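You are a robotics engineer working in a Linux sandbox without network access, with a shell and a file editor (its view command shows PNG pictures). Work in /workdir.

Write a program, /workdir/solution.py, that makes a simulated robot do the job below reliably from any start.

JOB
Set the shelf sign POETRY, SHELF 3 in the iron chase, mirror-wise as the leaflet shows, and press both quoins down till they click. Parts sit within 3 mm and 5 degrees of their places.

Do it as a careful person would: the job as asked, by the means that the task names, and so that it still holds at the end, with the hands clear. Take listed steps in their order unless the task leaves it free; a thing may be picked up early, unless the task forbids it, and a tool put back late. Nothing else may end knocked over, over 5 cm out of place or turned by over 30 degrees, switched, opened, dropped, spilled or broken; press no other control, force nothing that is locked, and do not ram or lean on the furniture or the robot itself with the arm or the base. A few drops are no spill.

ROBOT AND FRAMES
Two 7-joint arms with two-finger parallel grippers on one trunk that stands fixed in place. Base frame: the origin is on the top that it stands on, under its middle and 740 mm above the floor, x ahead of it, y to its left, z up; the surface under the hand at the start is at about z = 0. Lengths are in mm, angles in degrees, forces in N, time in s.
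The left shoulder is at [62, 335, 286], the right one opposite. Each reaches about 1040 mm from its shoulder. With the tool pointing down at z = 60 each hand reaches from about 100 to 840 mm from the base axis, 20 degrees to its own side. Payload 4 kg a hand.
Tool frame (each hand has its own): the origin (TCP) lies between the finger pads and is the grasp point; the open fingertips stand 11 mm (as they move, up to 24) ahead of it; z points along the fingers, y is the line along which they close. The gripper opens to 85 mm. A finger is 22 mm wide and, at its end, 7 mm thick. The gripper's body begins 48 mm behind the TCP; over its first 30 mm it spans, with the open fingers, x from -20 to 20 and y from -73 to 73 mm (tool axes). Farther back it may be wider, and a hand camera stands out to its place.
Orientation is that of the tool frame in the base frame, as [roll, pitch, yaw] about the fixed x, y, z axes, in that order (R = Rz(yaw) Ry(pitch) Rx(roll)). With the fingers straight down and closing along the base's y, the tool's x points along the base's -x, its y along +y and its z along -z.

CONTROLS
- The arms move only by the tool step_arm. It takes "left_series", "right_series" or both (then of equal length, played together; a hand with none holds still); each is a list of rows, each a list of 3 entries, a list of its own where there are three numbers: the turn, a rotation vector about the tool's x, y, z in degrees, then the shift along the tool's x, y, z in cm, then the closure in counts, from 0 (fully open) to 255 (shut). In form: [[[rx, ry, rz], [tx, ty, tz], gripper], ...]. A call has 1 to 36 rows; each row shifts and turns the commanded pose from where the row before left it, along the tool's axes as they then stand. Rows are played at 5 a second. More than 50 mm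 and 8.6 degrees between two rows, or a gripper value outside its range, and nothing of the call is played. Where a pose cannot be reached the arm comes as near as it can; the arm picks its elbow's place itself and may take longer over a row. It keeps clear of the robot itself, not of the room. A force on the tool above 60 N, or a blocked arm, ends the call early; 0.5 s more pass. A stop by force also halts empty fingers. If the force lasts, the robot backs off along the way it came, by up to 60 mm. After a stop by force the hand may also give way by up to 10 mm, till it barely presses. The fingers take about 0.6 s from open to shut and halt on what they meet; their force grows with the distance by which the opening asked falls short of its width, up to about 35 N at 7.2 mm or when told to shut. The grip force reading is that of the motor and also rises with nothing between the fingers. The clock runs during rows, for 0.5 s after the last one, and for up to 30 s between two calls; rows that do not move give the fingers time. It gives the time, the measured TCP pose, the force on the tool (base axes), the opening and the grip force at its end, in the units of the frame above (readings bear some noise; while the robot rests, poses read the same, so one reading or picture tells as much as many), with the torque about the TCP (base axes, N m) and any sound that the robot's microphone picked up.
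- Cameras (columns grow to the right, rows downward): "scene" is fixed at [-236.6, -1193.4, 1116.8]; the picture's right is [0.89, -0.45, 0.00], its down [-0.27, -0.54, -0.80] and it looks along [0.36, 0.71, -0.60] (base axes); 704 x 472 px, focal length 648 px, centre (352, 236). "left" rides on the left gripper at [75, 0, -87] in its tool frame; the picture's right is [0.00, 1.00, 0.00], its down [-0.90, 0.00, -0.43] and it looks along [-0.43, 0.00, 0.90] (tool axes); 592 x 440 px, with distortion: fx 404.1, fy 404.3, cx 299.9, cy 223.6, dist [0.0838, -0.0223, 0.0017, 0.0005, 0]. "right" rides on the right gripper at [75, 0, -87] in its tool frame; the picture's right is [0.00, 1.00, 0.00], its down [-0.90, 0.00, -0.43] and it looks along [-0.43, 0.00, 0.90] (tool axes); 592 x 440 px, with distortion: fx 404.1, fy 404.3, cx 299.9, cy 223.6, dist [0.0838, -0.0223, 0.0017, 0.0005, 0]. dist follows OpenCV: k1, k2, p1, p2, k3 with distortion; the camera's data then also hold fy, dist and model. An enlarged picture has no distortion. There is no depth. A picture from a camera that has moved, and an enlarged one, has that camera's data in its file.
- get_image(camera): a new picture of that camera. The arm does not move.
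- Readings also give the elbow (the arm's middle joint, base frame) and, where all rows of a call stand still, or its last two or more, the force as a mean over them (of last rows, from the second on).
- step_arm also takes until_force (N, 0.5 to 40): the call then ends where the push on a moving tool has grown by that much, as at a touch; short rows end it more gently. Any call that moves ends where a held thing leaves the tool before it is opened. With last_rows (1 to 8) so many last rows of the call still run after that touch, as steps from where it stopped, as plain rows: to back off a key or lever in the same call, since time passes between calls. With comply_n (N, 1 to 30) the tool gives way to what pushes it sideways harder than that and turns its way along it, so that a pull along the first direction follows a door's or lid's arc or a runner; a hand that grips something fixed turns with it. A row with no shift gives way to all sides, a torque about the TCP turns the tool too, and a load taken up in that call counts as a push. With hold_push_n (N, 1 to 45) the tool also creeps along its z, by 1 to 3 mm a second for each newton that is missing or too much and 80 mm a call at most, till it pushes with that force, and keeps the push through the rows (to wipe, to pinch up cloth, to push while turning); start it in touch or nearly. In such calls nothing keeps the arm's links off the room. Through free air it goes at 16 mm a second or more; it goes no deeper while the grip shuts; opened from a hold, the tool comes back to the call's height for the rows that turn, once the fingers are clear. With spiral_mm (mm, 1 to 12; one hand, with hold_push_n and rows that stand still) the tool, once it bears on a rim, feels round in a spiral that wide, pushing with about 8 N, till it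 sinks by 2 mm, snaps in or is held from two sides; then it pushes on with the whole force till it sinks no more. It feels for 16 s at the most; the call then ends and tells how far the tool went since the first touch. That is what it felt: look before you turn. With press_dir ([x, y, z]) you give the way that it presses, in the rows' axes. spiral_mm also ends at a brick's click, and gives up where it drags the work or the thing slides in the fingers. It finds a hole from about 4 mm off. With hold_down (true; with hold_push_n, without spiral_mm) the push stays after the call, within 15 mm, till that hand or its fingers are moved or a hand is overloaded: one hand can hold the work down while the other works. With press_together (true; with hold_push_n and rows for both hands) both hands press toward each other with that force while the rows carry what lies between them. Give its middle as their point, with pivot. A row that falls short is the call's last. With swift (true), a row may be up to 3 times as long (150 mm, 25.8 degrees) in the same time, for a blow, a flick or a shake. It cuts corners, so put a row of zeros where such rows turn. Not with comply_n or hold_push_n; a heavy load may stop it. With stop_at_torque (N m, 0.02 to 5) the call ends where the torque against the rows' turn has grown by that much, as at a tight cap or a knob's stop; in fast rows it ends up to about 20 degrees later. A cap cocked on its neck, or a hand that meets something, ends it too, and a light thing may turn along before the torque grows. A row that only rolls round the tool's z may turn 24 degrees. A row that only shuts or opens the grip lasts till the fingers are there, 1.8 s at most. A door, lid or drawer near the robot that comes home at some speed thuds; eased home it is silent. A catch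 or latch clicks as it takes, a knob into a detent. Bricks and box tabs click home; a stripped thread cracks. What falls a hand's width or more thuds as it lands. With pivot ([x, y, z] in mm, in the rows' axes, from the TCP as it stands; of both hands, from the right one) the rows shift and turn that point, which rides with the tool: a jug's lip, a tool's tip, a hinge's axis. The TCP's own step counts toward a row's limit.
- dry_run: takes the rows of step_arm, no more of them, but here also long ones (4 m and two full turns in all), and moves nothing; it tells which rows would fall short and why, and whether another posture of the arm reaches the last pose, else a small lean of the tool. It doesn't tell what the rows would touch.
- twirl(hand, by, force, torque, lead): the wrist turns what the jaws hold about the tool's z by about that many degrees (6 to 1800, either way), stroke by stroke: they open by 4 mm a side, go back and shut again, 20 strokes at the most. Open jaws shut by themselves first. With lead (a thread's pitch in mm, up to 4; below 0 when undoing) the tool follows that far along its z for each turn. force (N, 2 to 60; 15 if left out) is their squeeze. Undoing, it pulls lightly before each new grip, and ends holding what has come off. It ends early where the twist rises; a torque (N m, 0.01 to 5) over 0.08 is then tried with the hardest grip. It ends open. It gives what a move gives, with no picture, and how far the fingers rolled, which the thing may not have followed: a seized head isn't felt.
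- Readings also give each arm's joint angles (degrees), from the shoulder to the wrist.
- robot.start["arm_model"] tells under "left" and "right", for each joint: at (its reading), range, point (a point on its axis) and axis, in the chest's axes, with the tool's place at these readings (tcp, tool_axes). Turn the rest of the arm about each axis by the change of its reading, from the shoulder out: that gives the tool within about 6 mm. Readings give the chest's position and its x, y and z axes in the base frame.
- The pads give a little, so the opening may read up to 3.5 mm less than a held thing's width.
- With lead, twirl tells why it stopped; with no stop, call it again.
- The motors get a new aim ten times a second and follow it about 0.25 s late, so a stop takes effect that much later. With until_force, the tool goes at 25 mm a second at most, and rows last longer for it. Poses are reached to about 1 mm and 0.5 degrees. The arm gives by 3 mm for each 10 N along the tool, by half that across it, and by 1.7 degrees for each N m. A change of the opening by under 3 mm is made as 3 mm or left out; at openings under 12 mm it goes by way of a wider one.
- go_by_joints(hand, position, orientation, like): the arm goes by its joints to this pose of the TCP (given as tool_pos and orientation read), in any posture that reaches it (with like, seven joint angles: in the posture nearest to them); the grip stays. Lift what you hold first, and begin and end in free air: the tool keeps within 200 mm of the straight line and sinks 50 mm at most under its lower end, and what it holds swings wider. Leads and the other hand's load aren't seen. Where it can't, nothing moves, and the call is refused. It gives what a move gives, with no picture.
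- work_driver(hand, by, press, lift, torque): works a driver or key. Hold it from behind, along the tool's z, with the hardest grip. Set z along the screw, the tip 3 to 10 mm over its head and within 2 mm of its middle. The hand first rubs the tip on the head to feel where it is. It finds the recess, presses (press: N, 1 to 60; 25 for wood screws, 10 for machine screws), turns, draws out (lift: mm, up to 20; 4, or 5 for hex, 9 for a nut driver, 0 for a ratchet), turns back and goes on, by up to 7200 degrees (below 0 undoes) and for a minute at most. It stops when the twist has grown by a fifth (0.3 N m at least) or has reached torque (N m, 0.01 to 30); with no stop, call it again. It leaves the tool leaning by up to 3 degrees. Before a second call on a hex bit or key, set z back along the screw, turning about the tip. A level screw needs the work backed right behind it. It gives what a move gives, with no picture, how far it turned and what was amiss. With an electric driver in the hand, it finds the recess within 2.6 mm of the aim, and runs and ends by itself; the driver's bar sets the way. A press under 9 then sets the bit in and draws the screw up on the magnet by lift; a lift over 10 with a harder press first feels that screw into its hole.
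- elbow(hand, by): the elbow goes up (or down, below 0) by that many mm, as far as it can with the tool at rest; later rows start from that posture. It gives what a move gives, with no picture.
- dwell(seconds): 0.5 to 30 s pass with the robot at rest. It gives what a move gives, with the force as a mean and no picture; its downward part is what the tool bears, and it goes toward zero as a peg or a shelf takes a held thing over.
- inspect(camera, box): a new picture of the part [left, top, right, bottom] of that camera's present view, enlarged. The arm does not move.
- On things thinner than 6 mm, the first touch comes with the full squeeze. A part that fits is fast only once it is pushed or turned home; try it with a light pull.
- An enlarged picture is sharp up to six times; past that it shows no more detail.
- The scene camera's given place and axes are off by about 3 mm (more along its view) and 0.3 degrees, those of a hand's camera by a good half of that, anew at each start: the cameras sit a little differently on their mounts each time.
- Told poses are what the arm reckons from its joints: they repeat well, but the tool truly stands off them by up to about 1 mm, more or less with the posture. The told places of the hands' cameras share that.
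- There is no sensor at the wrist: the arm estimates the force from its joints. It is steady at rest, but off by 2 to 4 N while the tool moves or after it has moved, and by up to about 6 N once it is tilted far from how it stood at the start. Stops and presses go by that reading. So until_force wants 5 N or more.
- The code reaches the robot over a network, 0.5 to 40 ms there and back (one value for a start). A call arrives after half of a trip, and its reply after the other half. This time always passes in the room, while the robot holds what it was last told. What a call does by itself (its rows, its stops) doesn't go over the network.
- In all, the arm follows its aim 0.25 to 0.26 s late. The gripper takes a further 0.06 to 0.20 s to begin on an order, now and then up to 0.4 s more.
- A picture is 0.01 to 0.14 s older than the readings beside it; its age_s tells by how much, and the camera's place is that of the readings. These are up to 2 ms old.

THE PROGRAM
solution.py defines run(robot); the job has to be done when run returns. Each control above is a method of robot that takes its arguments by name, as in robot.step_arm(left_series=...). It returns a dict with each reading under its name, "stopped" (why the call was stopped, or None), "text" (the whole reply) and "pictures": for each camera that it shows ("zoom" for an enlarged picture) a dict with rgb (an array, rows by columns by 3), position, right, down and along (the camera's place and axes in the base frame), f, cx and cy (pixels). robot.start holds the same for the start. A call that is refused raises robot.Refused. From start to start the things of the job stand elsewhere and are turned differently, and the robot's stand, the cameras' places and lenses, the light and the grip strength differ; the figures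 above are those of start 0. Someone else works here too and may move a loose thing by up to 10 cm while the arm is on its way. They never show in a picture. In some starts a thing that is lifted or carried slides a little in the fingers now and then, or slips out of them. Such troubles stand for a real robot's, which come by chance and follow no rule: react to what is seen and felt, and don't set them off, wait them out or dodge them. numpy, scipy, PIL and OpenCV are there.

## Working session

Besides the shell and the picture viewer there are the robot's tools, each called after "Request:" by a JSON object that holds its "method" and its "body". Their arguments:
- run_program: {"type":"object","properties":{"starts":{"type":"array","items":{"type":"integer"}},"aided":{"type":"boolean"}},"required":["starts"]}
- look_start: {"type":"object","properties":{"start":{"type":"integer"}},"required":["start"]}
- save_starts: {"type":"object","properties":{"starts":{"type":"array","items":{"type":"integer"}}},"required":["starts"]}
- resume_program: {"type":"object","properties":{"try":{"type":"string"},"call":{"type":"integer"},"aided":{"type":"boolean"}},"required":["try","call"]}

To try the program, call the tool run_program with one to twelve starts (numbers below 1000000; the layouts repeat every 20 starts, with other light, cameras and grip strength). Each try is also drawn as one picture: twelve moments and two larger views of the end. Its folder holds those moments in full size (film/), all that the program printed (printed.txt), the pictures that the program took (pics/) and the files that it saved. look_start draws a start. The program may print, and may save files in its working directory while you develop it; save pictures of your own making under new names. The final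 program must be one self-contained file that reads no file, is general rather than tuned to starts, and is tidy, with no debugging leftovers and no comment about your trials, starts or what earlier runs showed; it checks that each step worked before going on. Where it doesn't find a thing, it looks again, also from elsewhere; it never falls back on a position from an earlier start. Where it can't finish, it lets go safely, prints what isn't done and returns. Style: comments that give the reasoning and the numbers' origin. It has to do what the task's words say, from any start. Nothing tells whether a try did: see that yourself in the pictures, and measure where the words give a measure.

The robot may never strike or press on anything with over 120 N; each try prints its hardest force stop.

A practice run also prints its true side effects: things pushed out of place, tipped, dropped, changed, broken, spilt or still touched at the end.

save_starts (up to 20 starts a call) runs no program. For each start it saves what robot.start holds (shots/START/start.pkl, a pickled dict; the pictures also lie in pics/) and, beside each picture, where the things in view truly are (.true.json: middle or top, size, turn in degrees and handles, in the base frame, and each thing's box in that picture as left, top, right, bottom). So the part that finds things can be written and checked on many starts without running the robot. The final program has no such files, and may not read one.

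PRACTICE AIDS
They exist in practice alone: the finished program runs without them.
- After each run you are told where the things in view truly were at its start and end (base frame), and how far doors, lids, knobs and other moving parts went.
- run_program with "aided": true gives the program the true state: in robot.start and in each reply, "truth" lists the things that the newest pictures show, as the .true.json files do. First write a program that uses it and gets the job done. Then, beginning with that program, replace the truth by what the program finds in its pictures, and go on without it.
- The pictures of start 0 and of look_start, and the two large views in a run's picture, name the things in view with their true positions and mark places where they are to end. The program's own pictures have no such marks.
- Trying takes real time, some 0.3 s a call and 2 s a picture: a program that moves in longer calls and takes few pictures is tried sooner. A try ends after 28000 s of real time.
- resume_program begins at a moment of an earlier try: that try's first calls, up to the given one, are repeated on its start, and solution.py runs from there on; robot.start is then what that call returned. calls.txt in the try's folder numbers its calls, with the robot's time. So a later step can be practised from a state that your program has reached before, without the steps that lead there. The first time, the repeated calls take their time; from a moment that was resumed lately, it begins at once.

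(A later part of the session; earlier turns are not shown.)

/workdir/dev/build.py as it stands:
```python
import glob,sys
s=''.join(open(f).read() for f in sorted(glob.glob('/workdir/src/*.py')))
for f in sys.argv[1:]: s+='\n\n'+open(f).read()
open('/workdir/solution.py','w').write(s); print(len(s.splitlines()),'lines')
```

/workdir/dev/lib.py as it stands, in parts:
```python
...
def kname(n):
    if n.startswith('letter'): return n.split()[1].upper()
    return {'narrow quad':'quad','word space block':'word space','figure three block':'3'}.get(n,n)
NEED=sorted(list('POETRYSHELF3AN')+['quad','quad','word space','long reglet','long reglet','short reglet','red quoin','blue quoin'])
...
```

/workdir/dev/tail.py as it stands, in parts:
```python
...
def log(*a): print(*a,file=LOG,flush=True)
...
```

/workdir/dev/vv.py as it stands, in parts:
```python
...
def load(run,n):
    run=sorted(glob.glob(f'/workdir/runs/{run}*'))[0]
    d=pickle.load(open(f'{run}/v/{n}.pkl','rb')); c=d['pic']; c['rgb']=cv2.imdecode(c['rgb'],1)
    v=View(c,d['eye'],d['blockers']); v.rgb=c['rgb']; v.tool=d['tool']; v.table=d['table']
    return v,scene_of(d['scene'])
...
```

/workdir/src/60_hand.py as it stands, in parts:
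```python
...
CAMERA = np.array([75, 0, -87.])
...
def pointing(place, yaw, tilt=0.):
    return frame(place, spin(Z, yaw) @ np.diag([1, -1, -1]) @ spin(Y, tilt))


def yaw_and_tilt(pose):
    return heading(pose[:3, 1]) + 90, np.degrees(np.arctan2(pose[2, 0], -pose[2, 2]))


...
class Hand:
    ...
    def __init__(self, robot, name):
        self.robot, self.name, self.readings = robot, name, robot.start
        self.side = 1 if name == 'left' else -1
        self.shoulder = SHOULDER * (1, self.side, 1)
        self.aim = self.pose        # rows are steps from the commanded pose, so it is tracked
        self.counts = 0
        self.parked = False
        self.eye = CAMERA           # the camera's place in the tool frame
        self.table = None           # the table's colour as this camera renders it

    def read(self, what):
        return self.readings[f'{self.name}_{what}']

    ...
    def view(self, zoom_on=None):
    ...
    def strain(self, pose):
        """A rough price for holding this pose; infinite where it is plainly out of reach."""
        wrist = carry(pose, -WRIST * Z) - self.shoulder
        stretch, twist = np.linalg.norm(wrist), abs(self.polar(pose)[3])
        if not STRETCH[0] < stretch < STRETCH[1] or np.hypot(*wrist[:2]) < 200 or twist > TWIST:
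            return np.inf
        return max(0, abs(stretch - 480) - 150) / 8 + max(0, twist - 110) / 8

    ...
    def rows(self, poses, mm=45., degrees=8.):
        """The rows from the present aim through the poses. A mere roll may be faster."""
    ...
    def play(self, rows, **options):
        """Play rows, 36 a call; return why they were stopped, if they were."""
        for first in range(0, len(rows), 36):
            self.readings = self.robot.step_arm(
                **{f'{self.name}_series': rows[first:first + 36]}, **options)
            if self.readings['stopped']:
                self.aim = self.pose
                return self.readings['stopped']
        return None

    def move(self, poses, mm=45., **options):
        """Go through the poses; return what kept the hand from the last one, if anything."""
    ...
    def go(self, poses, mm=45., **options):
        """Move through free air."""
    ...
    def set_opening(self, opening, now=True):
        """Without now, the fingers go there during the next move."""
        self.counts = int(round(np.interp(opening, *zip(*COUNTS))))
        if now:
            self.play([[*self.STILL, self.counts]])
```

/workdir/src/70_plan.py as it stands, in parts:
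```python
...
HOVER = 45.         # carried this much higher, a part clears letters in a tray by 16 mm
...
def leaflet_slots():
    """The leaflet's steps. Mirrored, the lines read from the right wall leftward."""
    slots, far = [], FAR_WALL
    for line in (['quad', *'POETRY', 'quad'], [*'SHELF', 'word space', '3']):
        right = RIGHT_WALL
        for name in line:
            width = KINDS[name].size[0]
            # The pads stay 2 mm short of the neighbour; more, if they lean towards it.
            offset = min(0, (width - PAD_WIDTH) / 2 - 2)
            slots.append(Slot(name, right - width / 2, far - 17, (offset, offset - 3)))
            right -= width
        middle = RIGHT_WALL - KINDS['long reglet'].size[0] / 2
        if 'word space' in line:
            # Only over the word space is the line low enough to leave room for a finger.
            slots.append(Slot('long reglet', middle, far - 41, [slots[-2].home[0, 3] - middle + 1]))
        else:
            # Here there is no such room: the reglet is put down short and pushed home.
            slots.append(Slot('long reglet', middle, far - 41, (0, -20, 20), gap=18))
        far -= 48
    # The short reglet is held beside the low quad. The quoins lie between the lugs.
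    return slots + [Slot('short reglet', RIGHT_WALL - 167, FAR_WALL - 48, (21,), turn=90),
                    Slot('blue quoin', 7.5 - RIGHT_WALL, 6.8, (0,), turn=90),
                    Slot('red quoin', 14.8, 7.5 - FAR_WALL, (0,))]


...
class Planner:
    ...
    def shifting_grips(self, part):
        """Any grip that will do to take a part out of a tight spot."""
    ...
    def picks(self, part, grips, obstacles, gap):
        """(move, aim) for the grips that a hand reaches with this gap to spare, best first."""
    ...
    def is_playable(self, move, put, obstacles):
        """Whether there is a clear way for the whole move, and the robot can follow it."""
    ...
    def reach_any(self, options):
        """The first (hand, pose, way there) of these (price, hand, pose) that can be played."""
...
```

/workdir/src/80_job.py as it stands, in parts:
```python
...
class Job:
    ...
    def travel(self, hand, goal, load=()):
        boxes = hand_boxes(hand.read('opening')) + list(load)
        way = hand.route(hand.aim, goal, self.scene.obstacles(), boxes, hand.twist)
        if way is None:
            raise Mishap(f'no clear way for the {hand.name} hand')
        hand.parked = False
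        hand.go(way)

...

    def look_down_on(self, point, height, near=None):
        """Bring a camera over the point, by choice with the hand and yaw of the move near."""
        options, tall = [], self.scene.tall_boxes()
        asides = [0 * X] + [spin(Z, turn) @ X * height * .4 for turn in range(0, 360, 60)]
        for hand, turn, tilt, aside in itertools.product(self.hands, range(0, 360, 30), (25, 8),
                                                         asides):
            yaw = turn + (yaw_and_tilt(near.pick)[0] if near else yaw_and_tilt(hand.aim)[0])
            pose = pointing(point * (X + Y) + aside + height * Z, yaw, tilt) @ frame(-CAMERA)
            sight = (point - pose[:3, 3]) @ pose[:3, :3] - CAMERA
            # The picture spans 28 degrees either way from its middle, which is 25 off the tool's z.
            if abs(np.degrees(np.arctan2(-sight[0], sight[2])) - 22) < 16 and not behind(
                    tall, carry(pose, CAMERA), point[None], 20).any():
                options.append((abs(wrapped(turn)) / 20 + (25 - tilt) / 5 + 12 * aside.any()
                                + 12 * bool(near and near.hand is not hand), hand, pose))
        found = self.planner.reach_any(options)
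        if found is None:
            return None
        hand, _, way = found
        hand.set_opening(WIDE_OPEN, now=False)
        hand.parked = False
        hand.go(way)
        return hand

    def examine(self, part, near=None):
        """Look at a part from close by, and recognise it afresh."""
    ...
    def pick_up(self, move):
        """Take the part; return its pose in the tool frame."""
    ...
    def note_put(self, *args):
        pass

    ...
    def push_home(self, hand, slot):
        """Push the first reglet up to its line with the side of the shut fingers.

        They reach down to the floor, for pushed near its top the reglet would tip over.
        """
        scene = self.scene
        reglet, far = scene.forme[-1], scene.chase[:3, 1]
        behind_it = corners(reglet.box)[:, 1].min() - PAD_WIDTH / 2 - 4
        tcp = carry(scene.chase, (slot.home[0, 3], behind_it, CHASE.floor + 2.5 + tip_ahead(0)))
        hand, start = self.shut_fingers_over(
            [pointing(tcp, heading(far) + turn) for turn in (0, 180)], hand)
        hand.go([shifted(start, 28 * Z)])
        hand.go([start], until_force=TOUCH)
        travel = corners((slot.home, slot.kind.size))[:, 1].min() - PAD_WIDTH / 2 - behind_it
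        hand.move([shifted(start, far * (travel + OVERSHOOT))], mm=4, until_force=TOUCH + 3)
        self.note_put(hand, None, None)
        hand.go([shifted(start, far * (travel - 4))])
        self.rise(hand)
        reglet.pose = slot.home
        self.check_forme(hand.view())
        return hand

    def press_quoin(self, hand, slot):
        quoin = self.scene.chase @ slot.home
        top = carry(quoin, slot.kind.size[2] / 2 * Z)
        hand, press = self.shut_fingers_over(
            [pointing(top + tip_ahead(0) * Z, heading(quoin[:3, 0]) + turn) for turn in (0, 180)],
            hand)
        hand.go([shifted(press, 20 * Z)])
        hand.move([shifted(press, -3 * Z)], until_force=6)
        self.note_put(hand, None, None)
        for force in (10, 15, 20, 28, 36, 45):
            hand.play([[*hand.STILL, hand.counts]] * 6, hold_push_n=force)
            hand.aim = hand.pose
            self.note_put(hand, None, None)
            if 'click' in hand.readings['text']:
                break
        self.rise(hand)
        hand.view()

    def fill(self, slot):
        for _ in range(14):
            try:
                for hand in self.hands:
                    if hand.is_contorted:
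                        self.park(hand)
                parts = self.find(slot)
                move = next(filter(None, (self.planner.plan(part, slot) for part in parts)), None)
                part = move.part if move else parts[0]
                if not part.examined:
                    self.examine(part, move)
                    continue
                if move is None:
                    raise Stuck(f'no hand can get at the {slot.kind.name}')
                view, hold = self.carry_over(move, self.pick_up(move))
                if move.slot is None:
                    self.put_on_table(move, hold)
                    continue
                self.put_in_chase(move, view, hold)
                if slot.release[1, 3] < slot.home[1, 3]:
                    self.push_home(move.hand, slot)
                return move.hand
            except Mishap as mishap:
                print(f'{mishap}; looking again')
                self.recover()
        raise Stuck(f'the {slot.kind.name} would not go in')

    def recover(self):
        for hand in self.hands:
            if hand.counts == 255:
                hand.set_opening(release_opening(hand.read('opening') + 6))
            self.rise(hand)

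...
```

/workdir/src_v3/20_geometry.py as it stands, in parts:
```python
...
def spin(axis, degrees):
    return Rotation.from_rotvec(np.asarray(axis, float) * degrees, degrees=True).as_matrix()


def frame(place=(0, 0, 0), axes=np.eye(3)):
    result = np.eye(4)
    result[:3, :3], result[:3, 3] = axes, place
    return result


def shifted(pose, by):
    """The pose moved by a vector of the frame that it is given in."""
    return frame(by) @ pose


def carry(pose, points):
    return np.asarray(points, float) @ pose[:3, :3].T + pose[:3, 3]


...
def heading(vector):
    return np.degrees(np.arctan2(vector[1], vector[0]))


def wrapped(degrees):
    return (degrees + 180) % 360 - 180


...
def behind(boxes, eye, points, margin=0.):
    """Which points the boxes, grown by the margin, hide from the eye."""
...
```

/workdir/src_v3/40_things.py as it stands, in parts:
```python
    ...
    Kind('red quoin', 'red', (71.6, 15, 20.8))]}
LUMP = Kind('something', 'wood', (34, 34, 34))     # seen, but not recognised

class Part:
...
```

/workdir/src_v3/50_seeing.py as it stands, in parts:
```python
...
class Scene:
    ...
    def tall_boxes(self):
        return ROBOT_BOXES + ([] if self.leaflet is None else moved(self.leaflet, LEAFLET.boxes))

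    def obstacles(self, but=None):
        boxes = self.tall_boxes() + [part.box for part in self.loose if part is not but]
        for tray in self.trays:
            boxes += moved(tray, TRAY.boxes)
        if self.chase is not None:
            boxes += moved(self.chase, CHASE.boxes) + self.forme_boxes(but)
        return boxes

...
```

View /workdir/view/a.png

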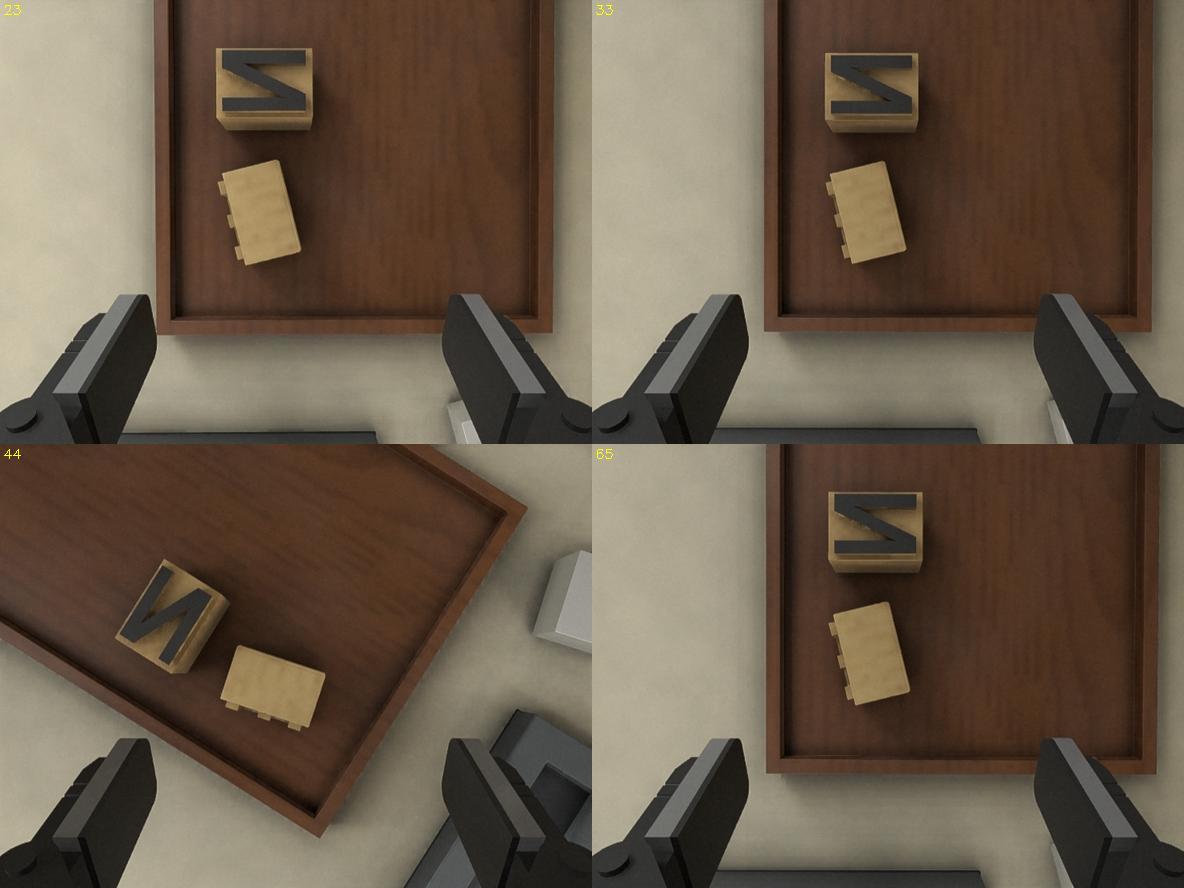

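```bash
cd /workdir; python3 - <<'E'
def sub(f,a,b,cnt=1):
    s=open(f).read(); assert a in s,(f,a); open(f,'w').write(s.replace(a,b,cnt))
J='src/80_job.py'
s=open(J).read()
a=s.index('    def look_down_on'); b=s.index('        found = self.planner.reach_any(options)')
s=s[:a]+'''    def look_down_on(self, point, height, near=None, bearing=None):
        """Bring a camera over the point, by choice with the hand and yaw of the move near.

        With a bearing, it looks from that side, 30 degrees off the vertical.
        """
        if bearing is None:
            asides = [0 * X] + [spin(Z, turn) @ X * .4 for turn in range(0, 360, 60)]
        else:
            asides = [spin(Z, bearing + turn) @ X * .6 for turn in (0, -25, 25)]
        options, tall = [], self.scene.tall_boxes()
        for hand, turn, tilt, aside in itertools.product(self.hands, range(0, 360, 30),
                                                         (25, 8, -5, 45), asides):
            yaw = turn + (yaw_and_tilt(near.pick)[0] if near else yaw_and_tilt(hand.aim)[0])
            pose = pointing(point * (X + Y) + (aside + Z) * height, yaw, tilt) @ frame(-CAMERA)
            x, y, z = (point - pose[:3, 3]) @ pose[:3, :3] - CAMERA
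            # The picture spans 28 and 36 degrees from its middle, which is 25 off the tool's z.
            if (abs(heading((z, -x)) - 22) < 16 and abs(y) < .42 * np.hypot(x, z)
                    and not behind(tall, carry(pose, CAMERA), point[None], 20).any()):
                options.append((abs(wrapped(turn)) / 20 + abs(tilt - 20) / 5
                                + 12 * (aside is not asides[0])
                                + 12 * bool(near and near.hand is not hand), hand, pose))
'''+s[b:]
a=s.index("        self.note_put(hand, None, None)\n        for force"); b=s.index('    def fill')
s=s[:a]+'''        for force in (20, 32, 45):
            if not hand.heard_click:
                hand.play([[*hand.STILL, hand.counts]] * 8, hold_push_n=force)
                self.note_put(hand, None, None)
        # The push leaves the commanded pose up to 25 mm under the measured one.
        hand.aim = hand.pose
        hand.play(hand.rows([shifted(hand.aim, 55 * Z)]))
        hand.aim = hand.pose
        hand.view()

'''+s[b:]
s=s.replace('''        hand.go([shifted(press, 20 * Z)])
''','''        hand.heard_click = False
        hand.go([shifted(press, 20 * Z)])
''')
open(J,'w').write(s)
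H='src/60_hand.py'
sub(H,'''            if self.readings['stopped']:
                self.aim''','''            self.heard_click |= any(sound in str(self.readings.get('heard'))
                                    for sound in ('snap', 'click'))
            if self.readings['stopped']:
                self.aim''')
sub(H,'''        self.parked = False
''','''        self.parked = self.heard_click = False
''')
E
cat > dev/exp_drop.py <<'E'

def run(robot):
    job=Job(robot); sc=job.scene; pl=job.planner
    rng=np.random.default_rng(int(robot.start['time_s']*10)); cases=[]
    C=sc.chase
    spots={'chase':[carry(C,(x,y,0)) for x,y in [(70,30),(-75,-25),(-15,22),(40,-45),(-60,62),(105,-10)]],
           'tray':[carry(t,(x,y,0)) for t in sc.trays for x,y in [(-60,-72),(50,0),(118,20),(20,74)]]}
    parts=[p for p in sc.loose if p.kind.name not in('A','N','something')]; rng.shuffle(parts)
    parts.sort(key=lambda p:p.kind.material=='brown')
    nb=0
    for part in parts[-11:]:
        try:
            if part not in sc.loose: continue
            k=part.kind; pl0=part.place
            job.examine(part); part=next((p for p in sc.loose if p.kind is k and p.examined),None)
            if part is None: continue
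            if k.material=='brown': nb+=1; tg=[spots['tray'][1],spots['tray'][4],carry(C,(0,0,0))][nb%3]
            else:
                key='chase' if spots['chase'] and rng.random()<.7 else 'tray'
                tg=spots[key].pop(0) if key=='chase' else spots[key][rng.integers(8)]
            tg=tg+rng.uniform(-6,6,3)*(X+Y)
            obs=sc.obstacles(but=part); mv=None
            for m,tilt in itertools.islice(pl.picks(part,pl.shifting_grips(part),obs,3),30):
                yaw=yaw_and_tilt(m.pick)[0]
                for d in (0,40,-40,90,-90):
                    m.put=pointing(tg+(m.pick[2,3]+12)*Z,yaw+d,tilt)
                    if m.hand.strain(m.put)<20 and pl.is_playable(m,m.put,obs): mv=m; break
                if mv: break
            if not mv: continue
            hold=job.pick_up(mv); h=mv.hand
            h.go([shifted(h.aim,(HOVER+12)*Z)]); a=rng.uniform(0,360); run_up=spin(Z,a)@X*rng.uniform(5,30)
            job.travel(h,shifted(mv.put,HOVER*Z-run_up*1.5),[(hold,k.size)])
            h.set_opening(mv.width+20,now=False); h.move([shifted(h.aim,run_up*3)],mm=np.linalg.norm(run_up)+.1)
            drop=(shifted(mv.put,HOVER*Z)@hold)
            h=job.look_down_on(drop[:3,3]*(X+Y),300); h.view(); first=NV[0]
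            tr=h.robot._r.get_image(camera=h.name).get('truth')
            tr=tr['things'] if isinstance(tr,dict) else tr
            kn=lambda n: n.split()[1].upper() if n.startswith('letter') else {'narrow quad':'quad','word space block':'word space','figure three block':'3'}.get(n,n)
            t=min((t for t in tr if kn(t['name'])==k.name),key=lambda t:np.linalg.norm(np.subtract(t['centre'],drop[:3,3])[:2]))
            pt=np.array(t['centre'],float)+rng.uniform(-6,6,3)
            b0=yaw_and_tilt(h.aim)[0]
            for b in (0,90,180,270):
                h=job.look_down_on(pt,max(175,1.7*k.size.max()),bearing=b0+b)
                if h: h.view()
            log('CASE',k.name,first,NV[0],t)
            cases.append(dict(kind=k.name,views=list(range(first,NV[0]+1)),truth=t,drop=drop)); pickle.dump(cases,open('cases.pkl','wb'))
            if k.material!='brown': sc.loose.append(Part(LUMP,frame(t['centre'])))
        except (Mishap,ValueError) as e:
            log('skip',e); job.recover()
E
python3 dev/build.py dev/tail.py dev/exp_drop.py; grep "^==" runs/019_start12/log.txt | sed -n '12,13p';  grep "^==" runs/019_start1/log.txt | sed -n '6,8p'; echo /workdir/runs/019_start12/state_11.pkl > dev/resume.txt
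```

```text
1726 lines
== 11 E call 254 t 302.3 real 278
== 12 L call 274 t 323.6 real 302
== 5 R call 126 t 174.6 real 143
== 6 Y call 147 t 204.6 real 169
== 7 quad call 167 t 223.8 real 188
```

Request:
{"method": "resume_program", "body": {"try": "019_start12", "call": 254, "aided": true}}

```text
start 12: the program ran to its end; ended at 579 s after 227 calls; force stops 0; side effects: none; picture: runs/020_start12/film.png
truly, at the start (base frame, mm): iron chase middle [365.0, -20.0, 8.0], turned -90.0 degrees; narrow quad middle [532.0, 132.0, 9.0], turned 164.0 degrees; letter p block middle [527.0, -190.0, 12.0], turned -41.0 degrees; letter o block middle [420.0, -246.0, 18.0], turned 167.0 degrees; letter e block middle [214.0, 184.0, 12.0], turned -170.0 degrees; letter t block middle [504.0, -440.0, 12.0], turned 144.0 degrees; letter r block middle [516.0, -124.0, 12.0], turned 100.0 degrees; letter y block middle [472.0, -364.0, 18.0], turned 57.0 degrees; narrow quad middle [403.0, -198.0, 15.0], turned -13.0 degrees; long reglet middle [162.0, 86.0, 9.0], turned -26.0 degrees; letter s block middle [392.0, -331.0, 18.0], turned 82.0 degrees; letter h block middle [270.0, 398.0, 12.0], turned -64.0 degrees; letter e block middle [307.0, 128.0, 12.0], turned 79.0 degrees; letter l block middle [442.0, 282.0, 18.0], turned -5.0 degrees; letter f block middle [478.0, 16.0, 12.0], turned 104.0 degrees; word space block middle [225.0, -39.0, 9.0], turned -3.0 degrees
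truly, at the end (base frame, mm): iron chase middle [365.0, -20.0, 8.0], turned -90.0 degrees; narrow quad middle [404.0, 39.0, 13.0], turned 90.0 degrees; letter p block middle [404.0, -92.0, 16.0], turned -90.0 degrees; letter o block middle [404.0, -69.0, 16.0], turned -90.0 degrees; letter e block middle [386.0, -148.0, 10.0], turned -120.0 degrees; letter t block middle [404.0, -26.0, 16.0], turned -90.0 degrees; letter r block middle [404.0, -3.0, 16.0], turned -90.0 degrees; letter y block middle [404.0, 20.0, 16.0], turned -90.0 degrees; narrow quad middle [404.0, -109.0, 13.0], turned -90.0 degrees; long reglet middle [492.0, -349.0, 20.0], turned -27.0 degrees; letter s block middle [356.0, -103.0, 16.0], turned -90.0 degrees; letter h block middle [356.0, -77.0, 16.0], turned -88.0 degrees; letter e block middle [404.0, -46.0, 16.0], turned -90.0 degrees; letter l block middle [357.0, -1.0, 13.0], turned 6.0 degrees; letter f block middle [477.0, 59.0, 10.0], turned -173.0 degrees; word space block middle [315.0, -84.0, 24.0], turned -1.0 degrees
```

```bash
cd /workdir; grep -E "CASE|skip|!!" runs/020_start12/log.txt | cut -c1-260; echo /workdir/runs/019_start1/state_5.pkl > dev/resume.txt; python3 - <<'E'
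import pickle,subprocess
c=pickle.load(open('runs/020_start12/cases.pkl','rb'))
subprocess.run(['python3','dev/vv.py','020_start12','p']+[str(x['views'][1]) for x in c])
E
```

```text
skip min() iterable argument is empty
skip min() iterable argument is empty
skip min() iterable argument is empty
CASE L 15 19 {'name': 'letter l block', 'centre': [357.0, -1.0, 13.0], 'size': [18.0, 34.0, 23.0], 'yaw': -165.0, 'tilt': 90, 'foot_top_z': [4.0, 23.0]}
CASE word space 22 26 {'name': 'word space block', 'centre': [315.0, -84.0, 24.0], 'size': [33.0, 34.0, 17.0], 'yaw': -1.0, 'tilt': 0, 'foot_top_z': [15.0, 32.0]}
CASE F 29 33 {'name': 'letter f block', 'centre': [477.0, 59.0, 10.0], 'size': [19.0, 34.0, 23.0], 'yaw': -173.0, 'tilt': 90, 'foot_top_z': [0.0, 19.0]}
CASE E 36 40 {'name': 'letter e block', 'centre': [386.0, -148.0, 10.0], 'size': [20.0, 34.0, 23.0], 'yaw': -120.0, 'tilt': 90, 'foot_top_z': [0.0, 20.0]}
CASE long reglet 43 47 {'name': 'long reglet', 'centre': [492.0, -349.0, 20.0], 'size': [159.0, 14.0, 17.0], 'yaw': -27.0, 'tilt': 4, 'foot_top_z': [6.0, 34.0]}
skip min() iterable argument is empty
```

View /workdir/view/a.png

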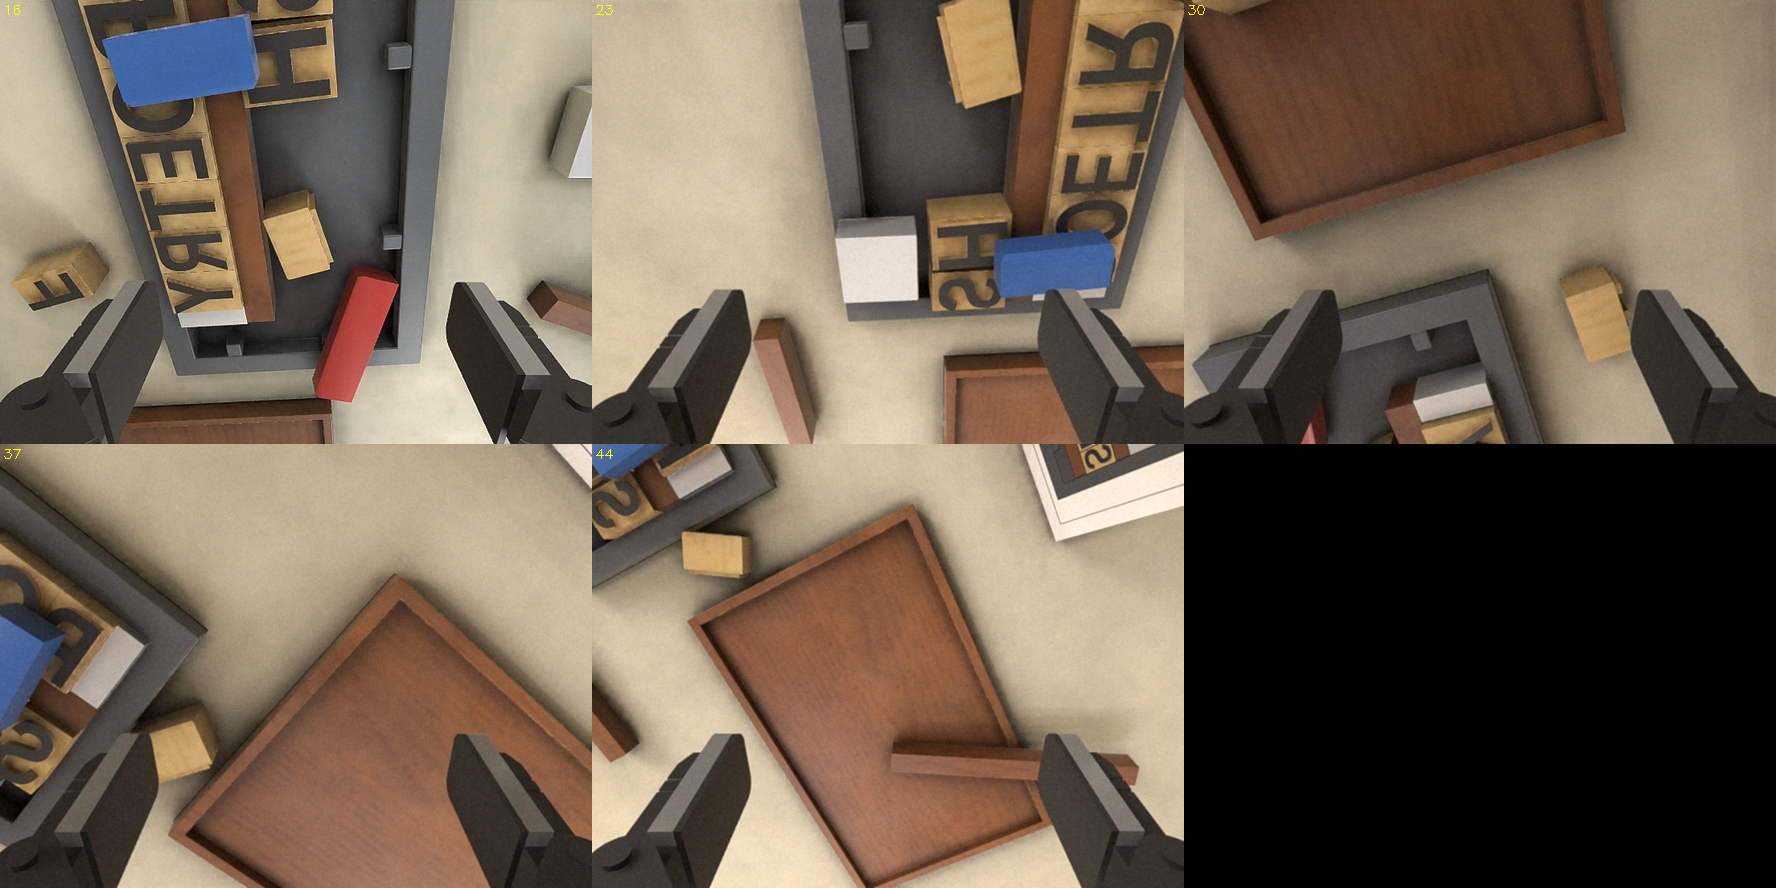

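Request:
{"method": "resume_program", "body": {"try": "019_start1", "call": 126, "aided": true}}

```text
start 1: the program ran to its end; ended at 568 s after 307 calls; force stops 0; side effects: none; picture: runs/021_start1/film.png
truly, at the start (base frame, mm): iron chase middle [382.0, -33.0, 8.0], turned -85.0 degrees; narrow quad middle [543.0, 288.0, 9.0], turned -159.0 degrees; letter p block middle [264.0, -411.0, 12.0], turned 40.0 degrees; letter o block middle [173.0, -291.0, 12.0], turned 81.0 degrees; letter e block middle [215.0, 162.0, 12.0], turned 93.0 degrees; letter t block middle [531.0, -175.0, 12.0], turned -178.0 degrees; letter r block middle [305.0, -349.0, 12.0], turned -1.0 degrees; letter y block middle [447.0, -380.0, 18.0], turned -40.0 degrees; narrow quad middle [539.0, -342.0, 9.0], turned 51.0 degrees; long reglet middle [165.0, -8.0, 9.0], turned -167.0 degrees; letter s block middle [234.0, -323.0, 12.0], turned 163.0 degrees; letter h block middle [360.0, 462.0, 12.0], turned 134.0 degrees; letter e block middle [512.0, 117.0, 12.0], turned -143.0 degrees; letter l block middle [434.0, 190.0, 18.0], turned -16.0 degrees; letter f block middle [254.0, 413.0, 12.0], turned 100.0 degrees; word space block middle [260.0, 66.0, 9.0], turned 66.0 degrees
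truly, at the end (base frame, mm): iron chase middle [383.0, -33.0, 8.0], turned -85.0 degrees; letter t block middle [421.0, -35.0, 16.0], turned -85.0 degrees; letter r block middle [388.0, 0.0, 16.0], turned 29.0 degrees; long reglet middle [407.0, 168.0, 17.0], turned -178.0 degrees; letter s block middle [408.0, 39.0, 21.0], turned 134.0 degrees; letter e block middle [512.0, 117.0, 12.0], turned -143.0 degrees; letter l block middle [476.0, 222.0, 18.0], turned 18.0 degrees; word space block middle [260.0, 66.0, 9.0], turned 66.0 degrees; figure three block middle [424.0, -481.0, 12.0], turned 7.0 degrees; long reglet middle [496.0, -351.0, 21.0], turned -87.0 degrees; red spring quoin middle [204.0, -182.0, 7.0], turned -41.0 degrees; blue spring quoin middle [374.0, -98.0, 11.0], turned 147.0 degrees; letter n block middle [391.0, 227.0, 18.0], turned -90.0 degrees; type galley middle [425.0, 255.0, 6.0], turned -90.0 degrees; letter a block middle [459.0, 341.0, 18.0], turned -90.0 degrees; leaflet middle [656.0, -38.0, 133.0], turned -89.0 degrees
```

```bash
cd /workdir; grep -E "CASE|skip|!!" runs/021_start1/log.txt | cut -c1-220; python3 - <<'E'
import pickle,subprocess
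c=pickle.load(open('runs/021_start1/cases.pkl','rb'))
subprocess.run(['python3','dev/vv.py','021_start1','p']+[str(x['views'][1]) for x in c])
E
```

```text
CASE Y 3 7 {'name': 'letter y block', 'centre': [438.0, -85.0, 39.0], 'size': [24.0, 34.0, 23.0], 'yaw': -39.0, 'tilt': 0, 'foot_top_z': [27.0, 51.0]}
CASE R 10 14 {'name': 'letter r block', 'centre': [389.0, 0.0, 16.0], 'size': [23.0, 34.0, 23.0], 'yaw': 29.0, 'tilt': 180, 'foot_top_z': [4.0, 27.0]}
CASE F 17 21 {'name': 'letter f block', 'centre': [406.0, -159.0, 12.0], 'size': [19.0, 34.0, 23.0], 'yaw': 99.0, 'tilt': 0, 'foot_top_z': [0.0, 23.0]}
CASE quad 24 28 {'name': 'narrow quad', 'centre': [411.0, -26.0, 36.0], 'size': [12.0, 34.0, 17.0], 'yaw': -161.0, 'tilt': 2, 'foot_top_z': [27.0, 45.0]}
skip min() iterable argument is empty
CASE S 35 39 {'name': 'letter s block', 'centre': [408.0, 39.0, 21.0], 'size': [22.0, 34.0, 23.0], 'yaw': 134.0, 'tilt': 90, 'foot_top_z': [4.0, 38.0]}
CASE L 42 46 {'name': 'letter l block', 'centre': [476.0, 222.0, 18.0], 'size': [18.0, 34.0, 23.0], 'yaw': 18.0, 'tilt': 0, 'foot_top_z': [6.0, 29.0]}
CASE H 49 53 {'name': 'letter h block', 'centre': [294.0, -299.0, 12.0], 'size': [26.0, 34.0, 23.0], 'yaw': 125.0, 'tilt': 0, 'foot_top_z': [0.0, 23.0]}
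CASE long reglet 56 60 {'name': 'long reglet', 'centre': [165.0, -8.0, 9.0], 'size': [159.0, 14.0, 17.0], 'yaw': -167.0, 'tilt': 0, 'foot_top_z': [0.0, 17.0]}
skip min() iterable argument is empty
CASE long reglet 66 70 {'name': 'long reglet', 'centre': [407.0, 168.0, 17.0], 'size': [159.0, 14.0, 17.0], 'yaw': -178.0, 'tilt': 90, 'foot_top_z': [6.0, 27.0]}
```

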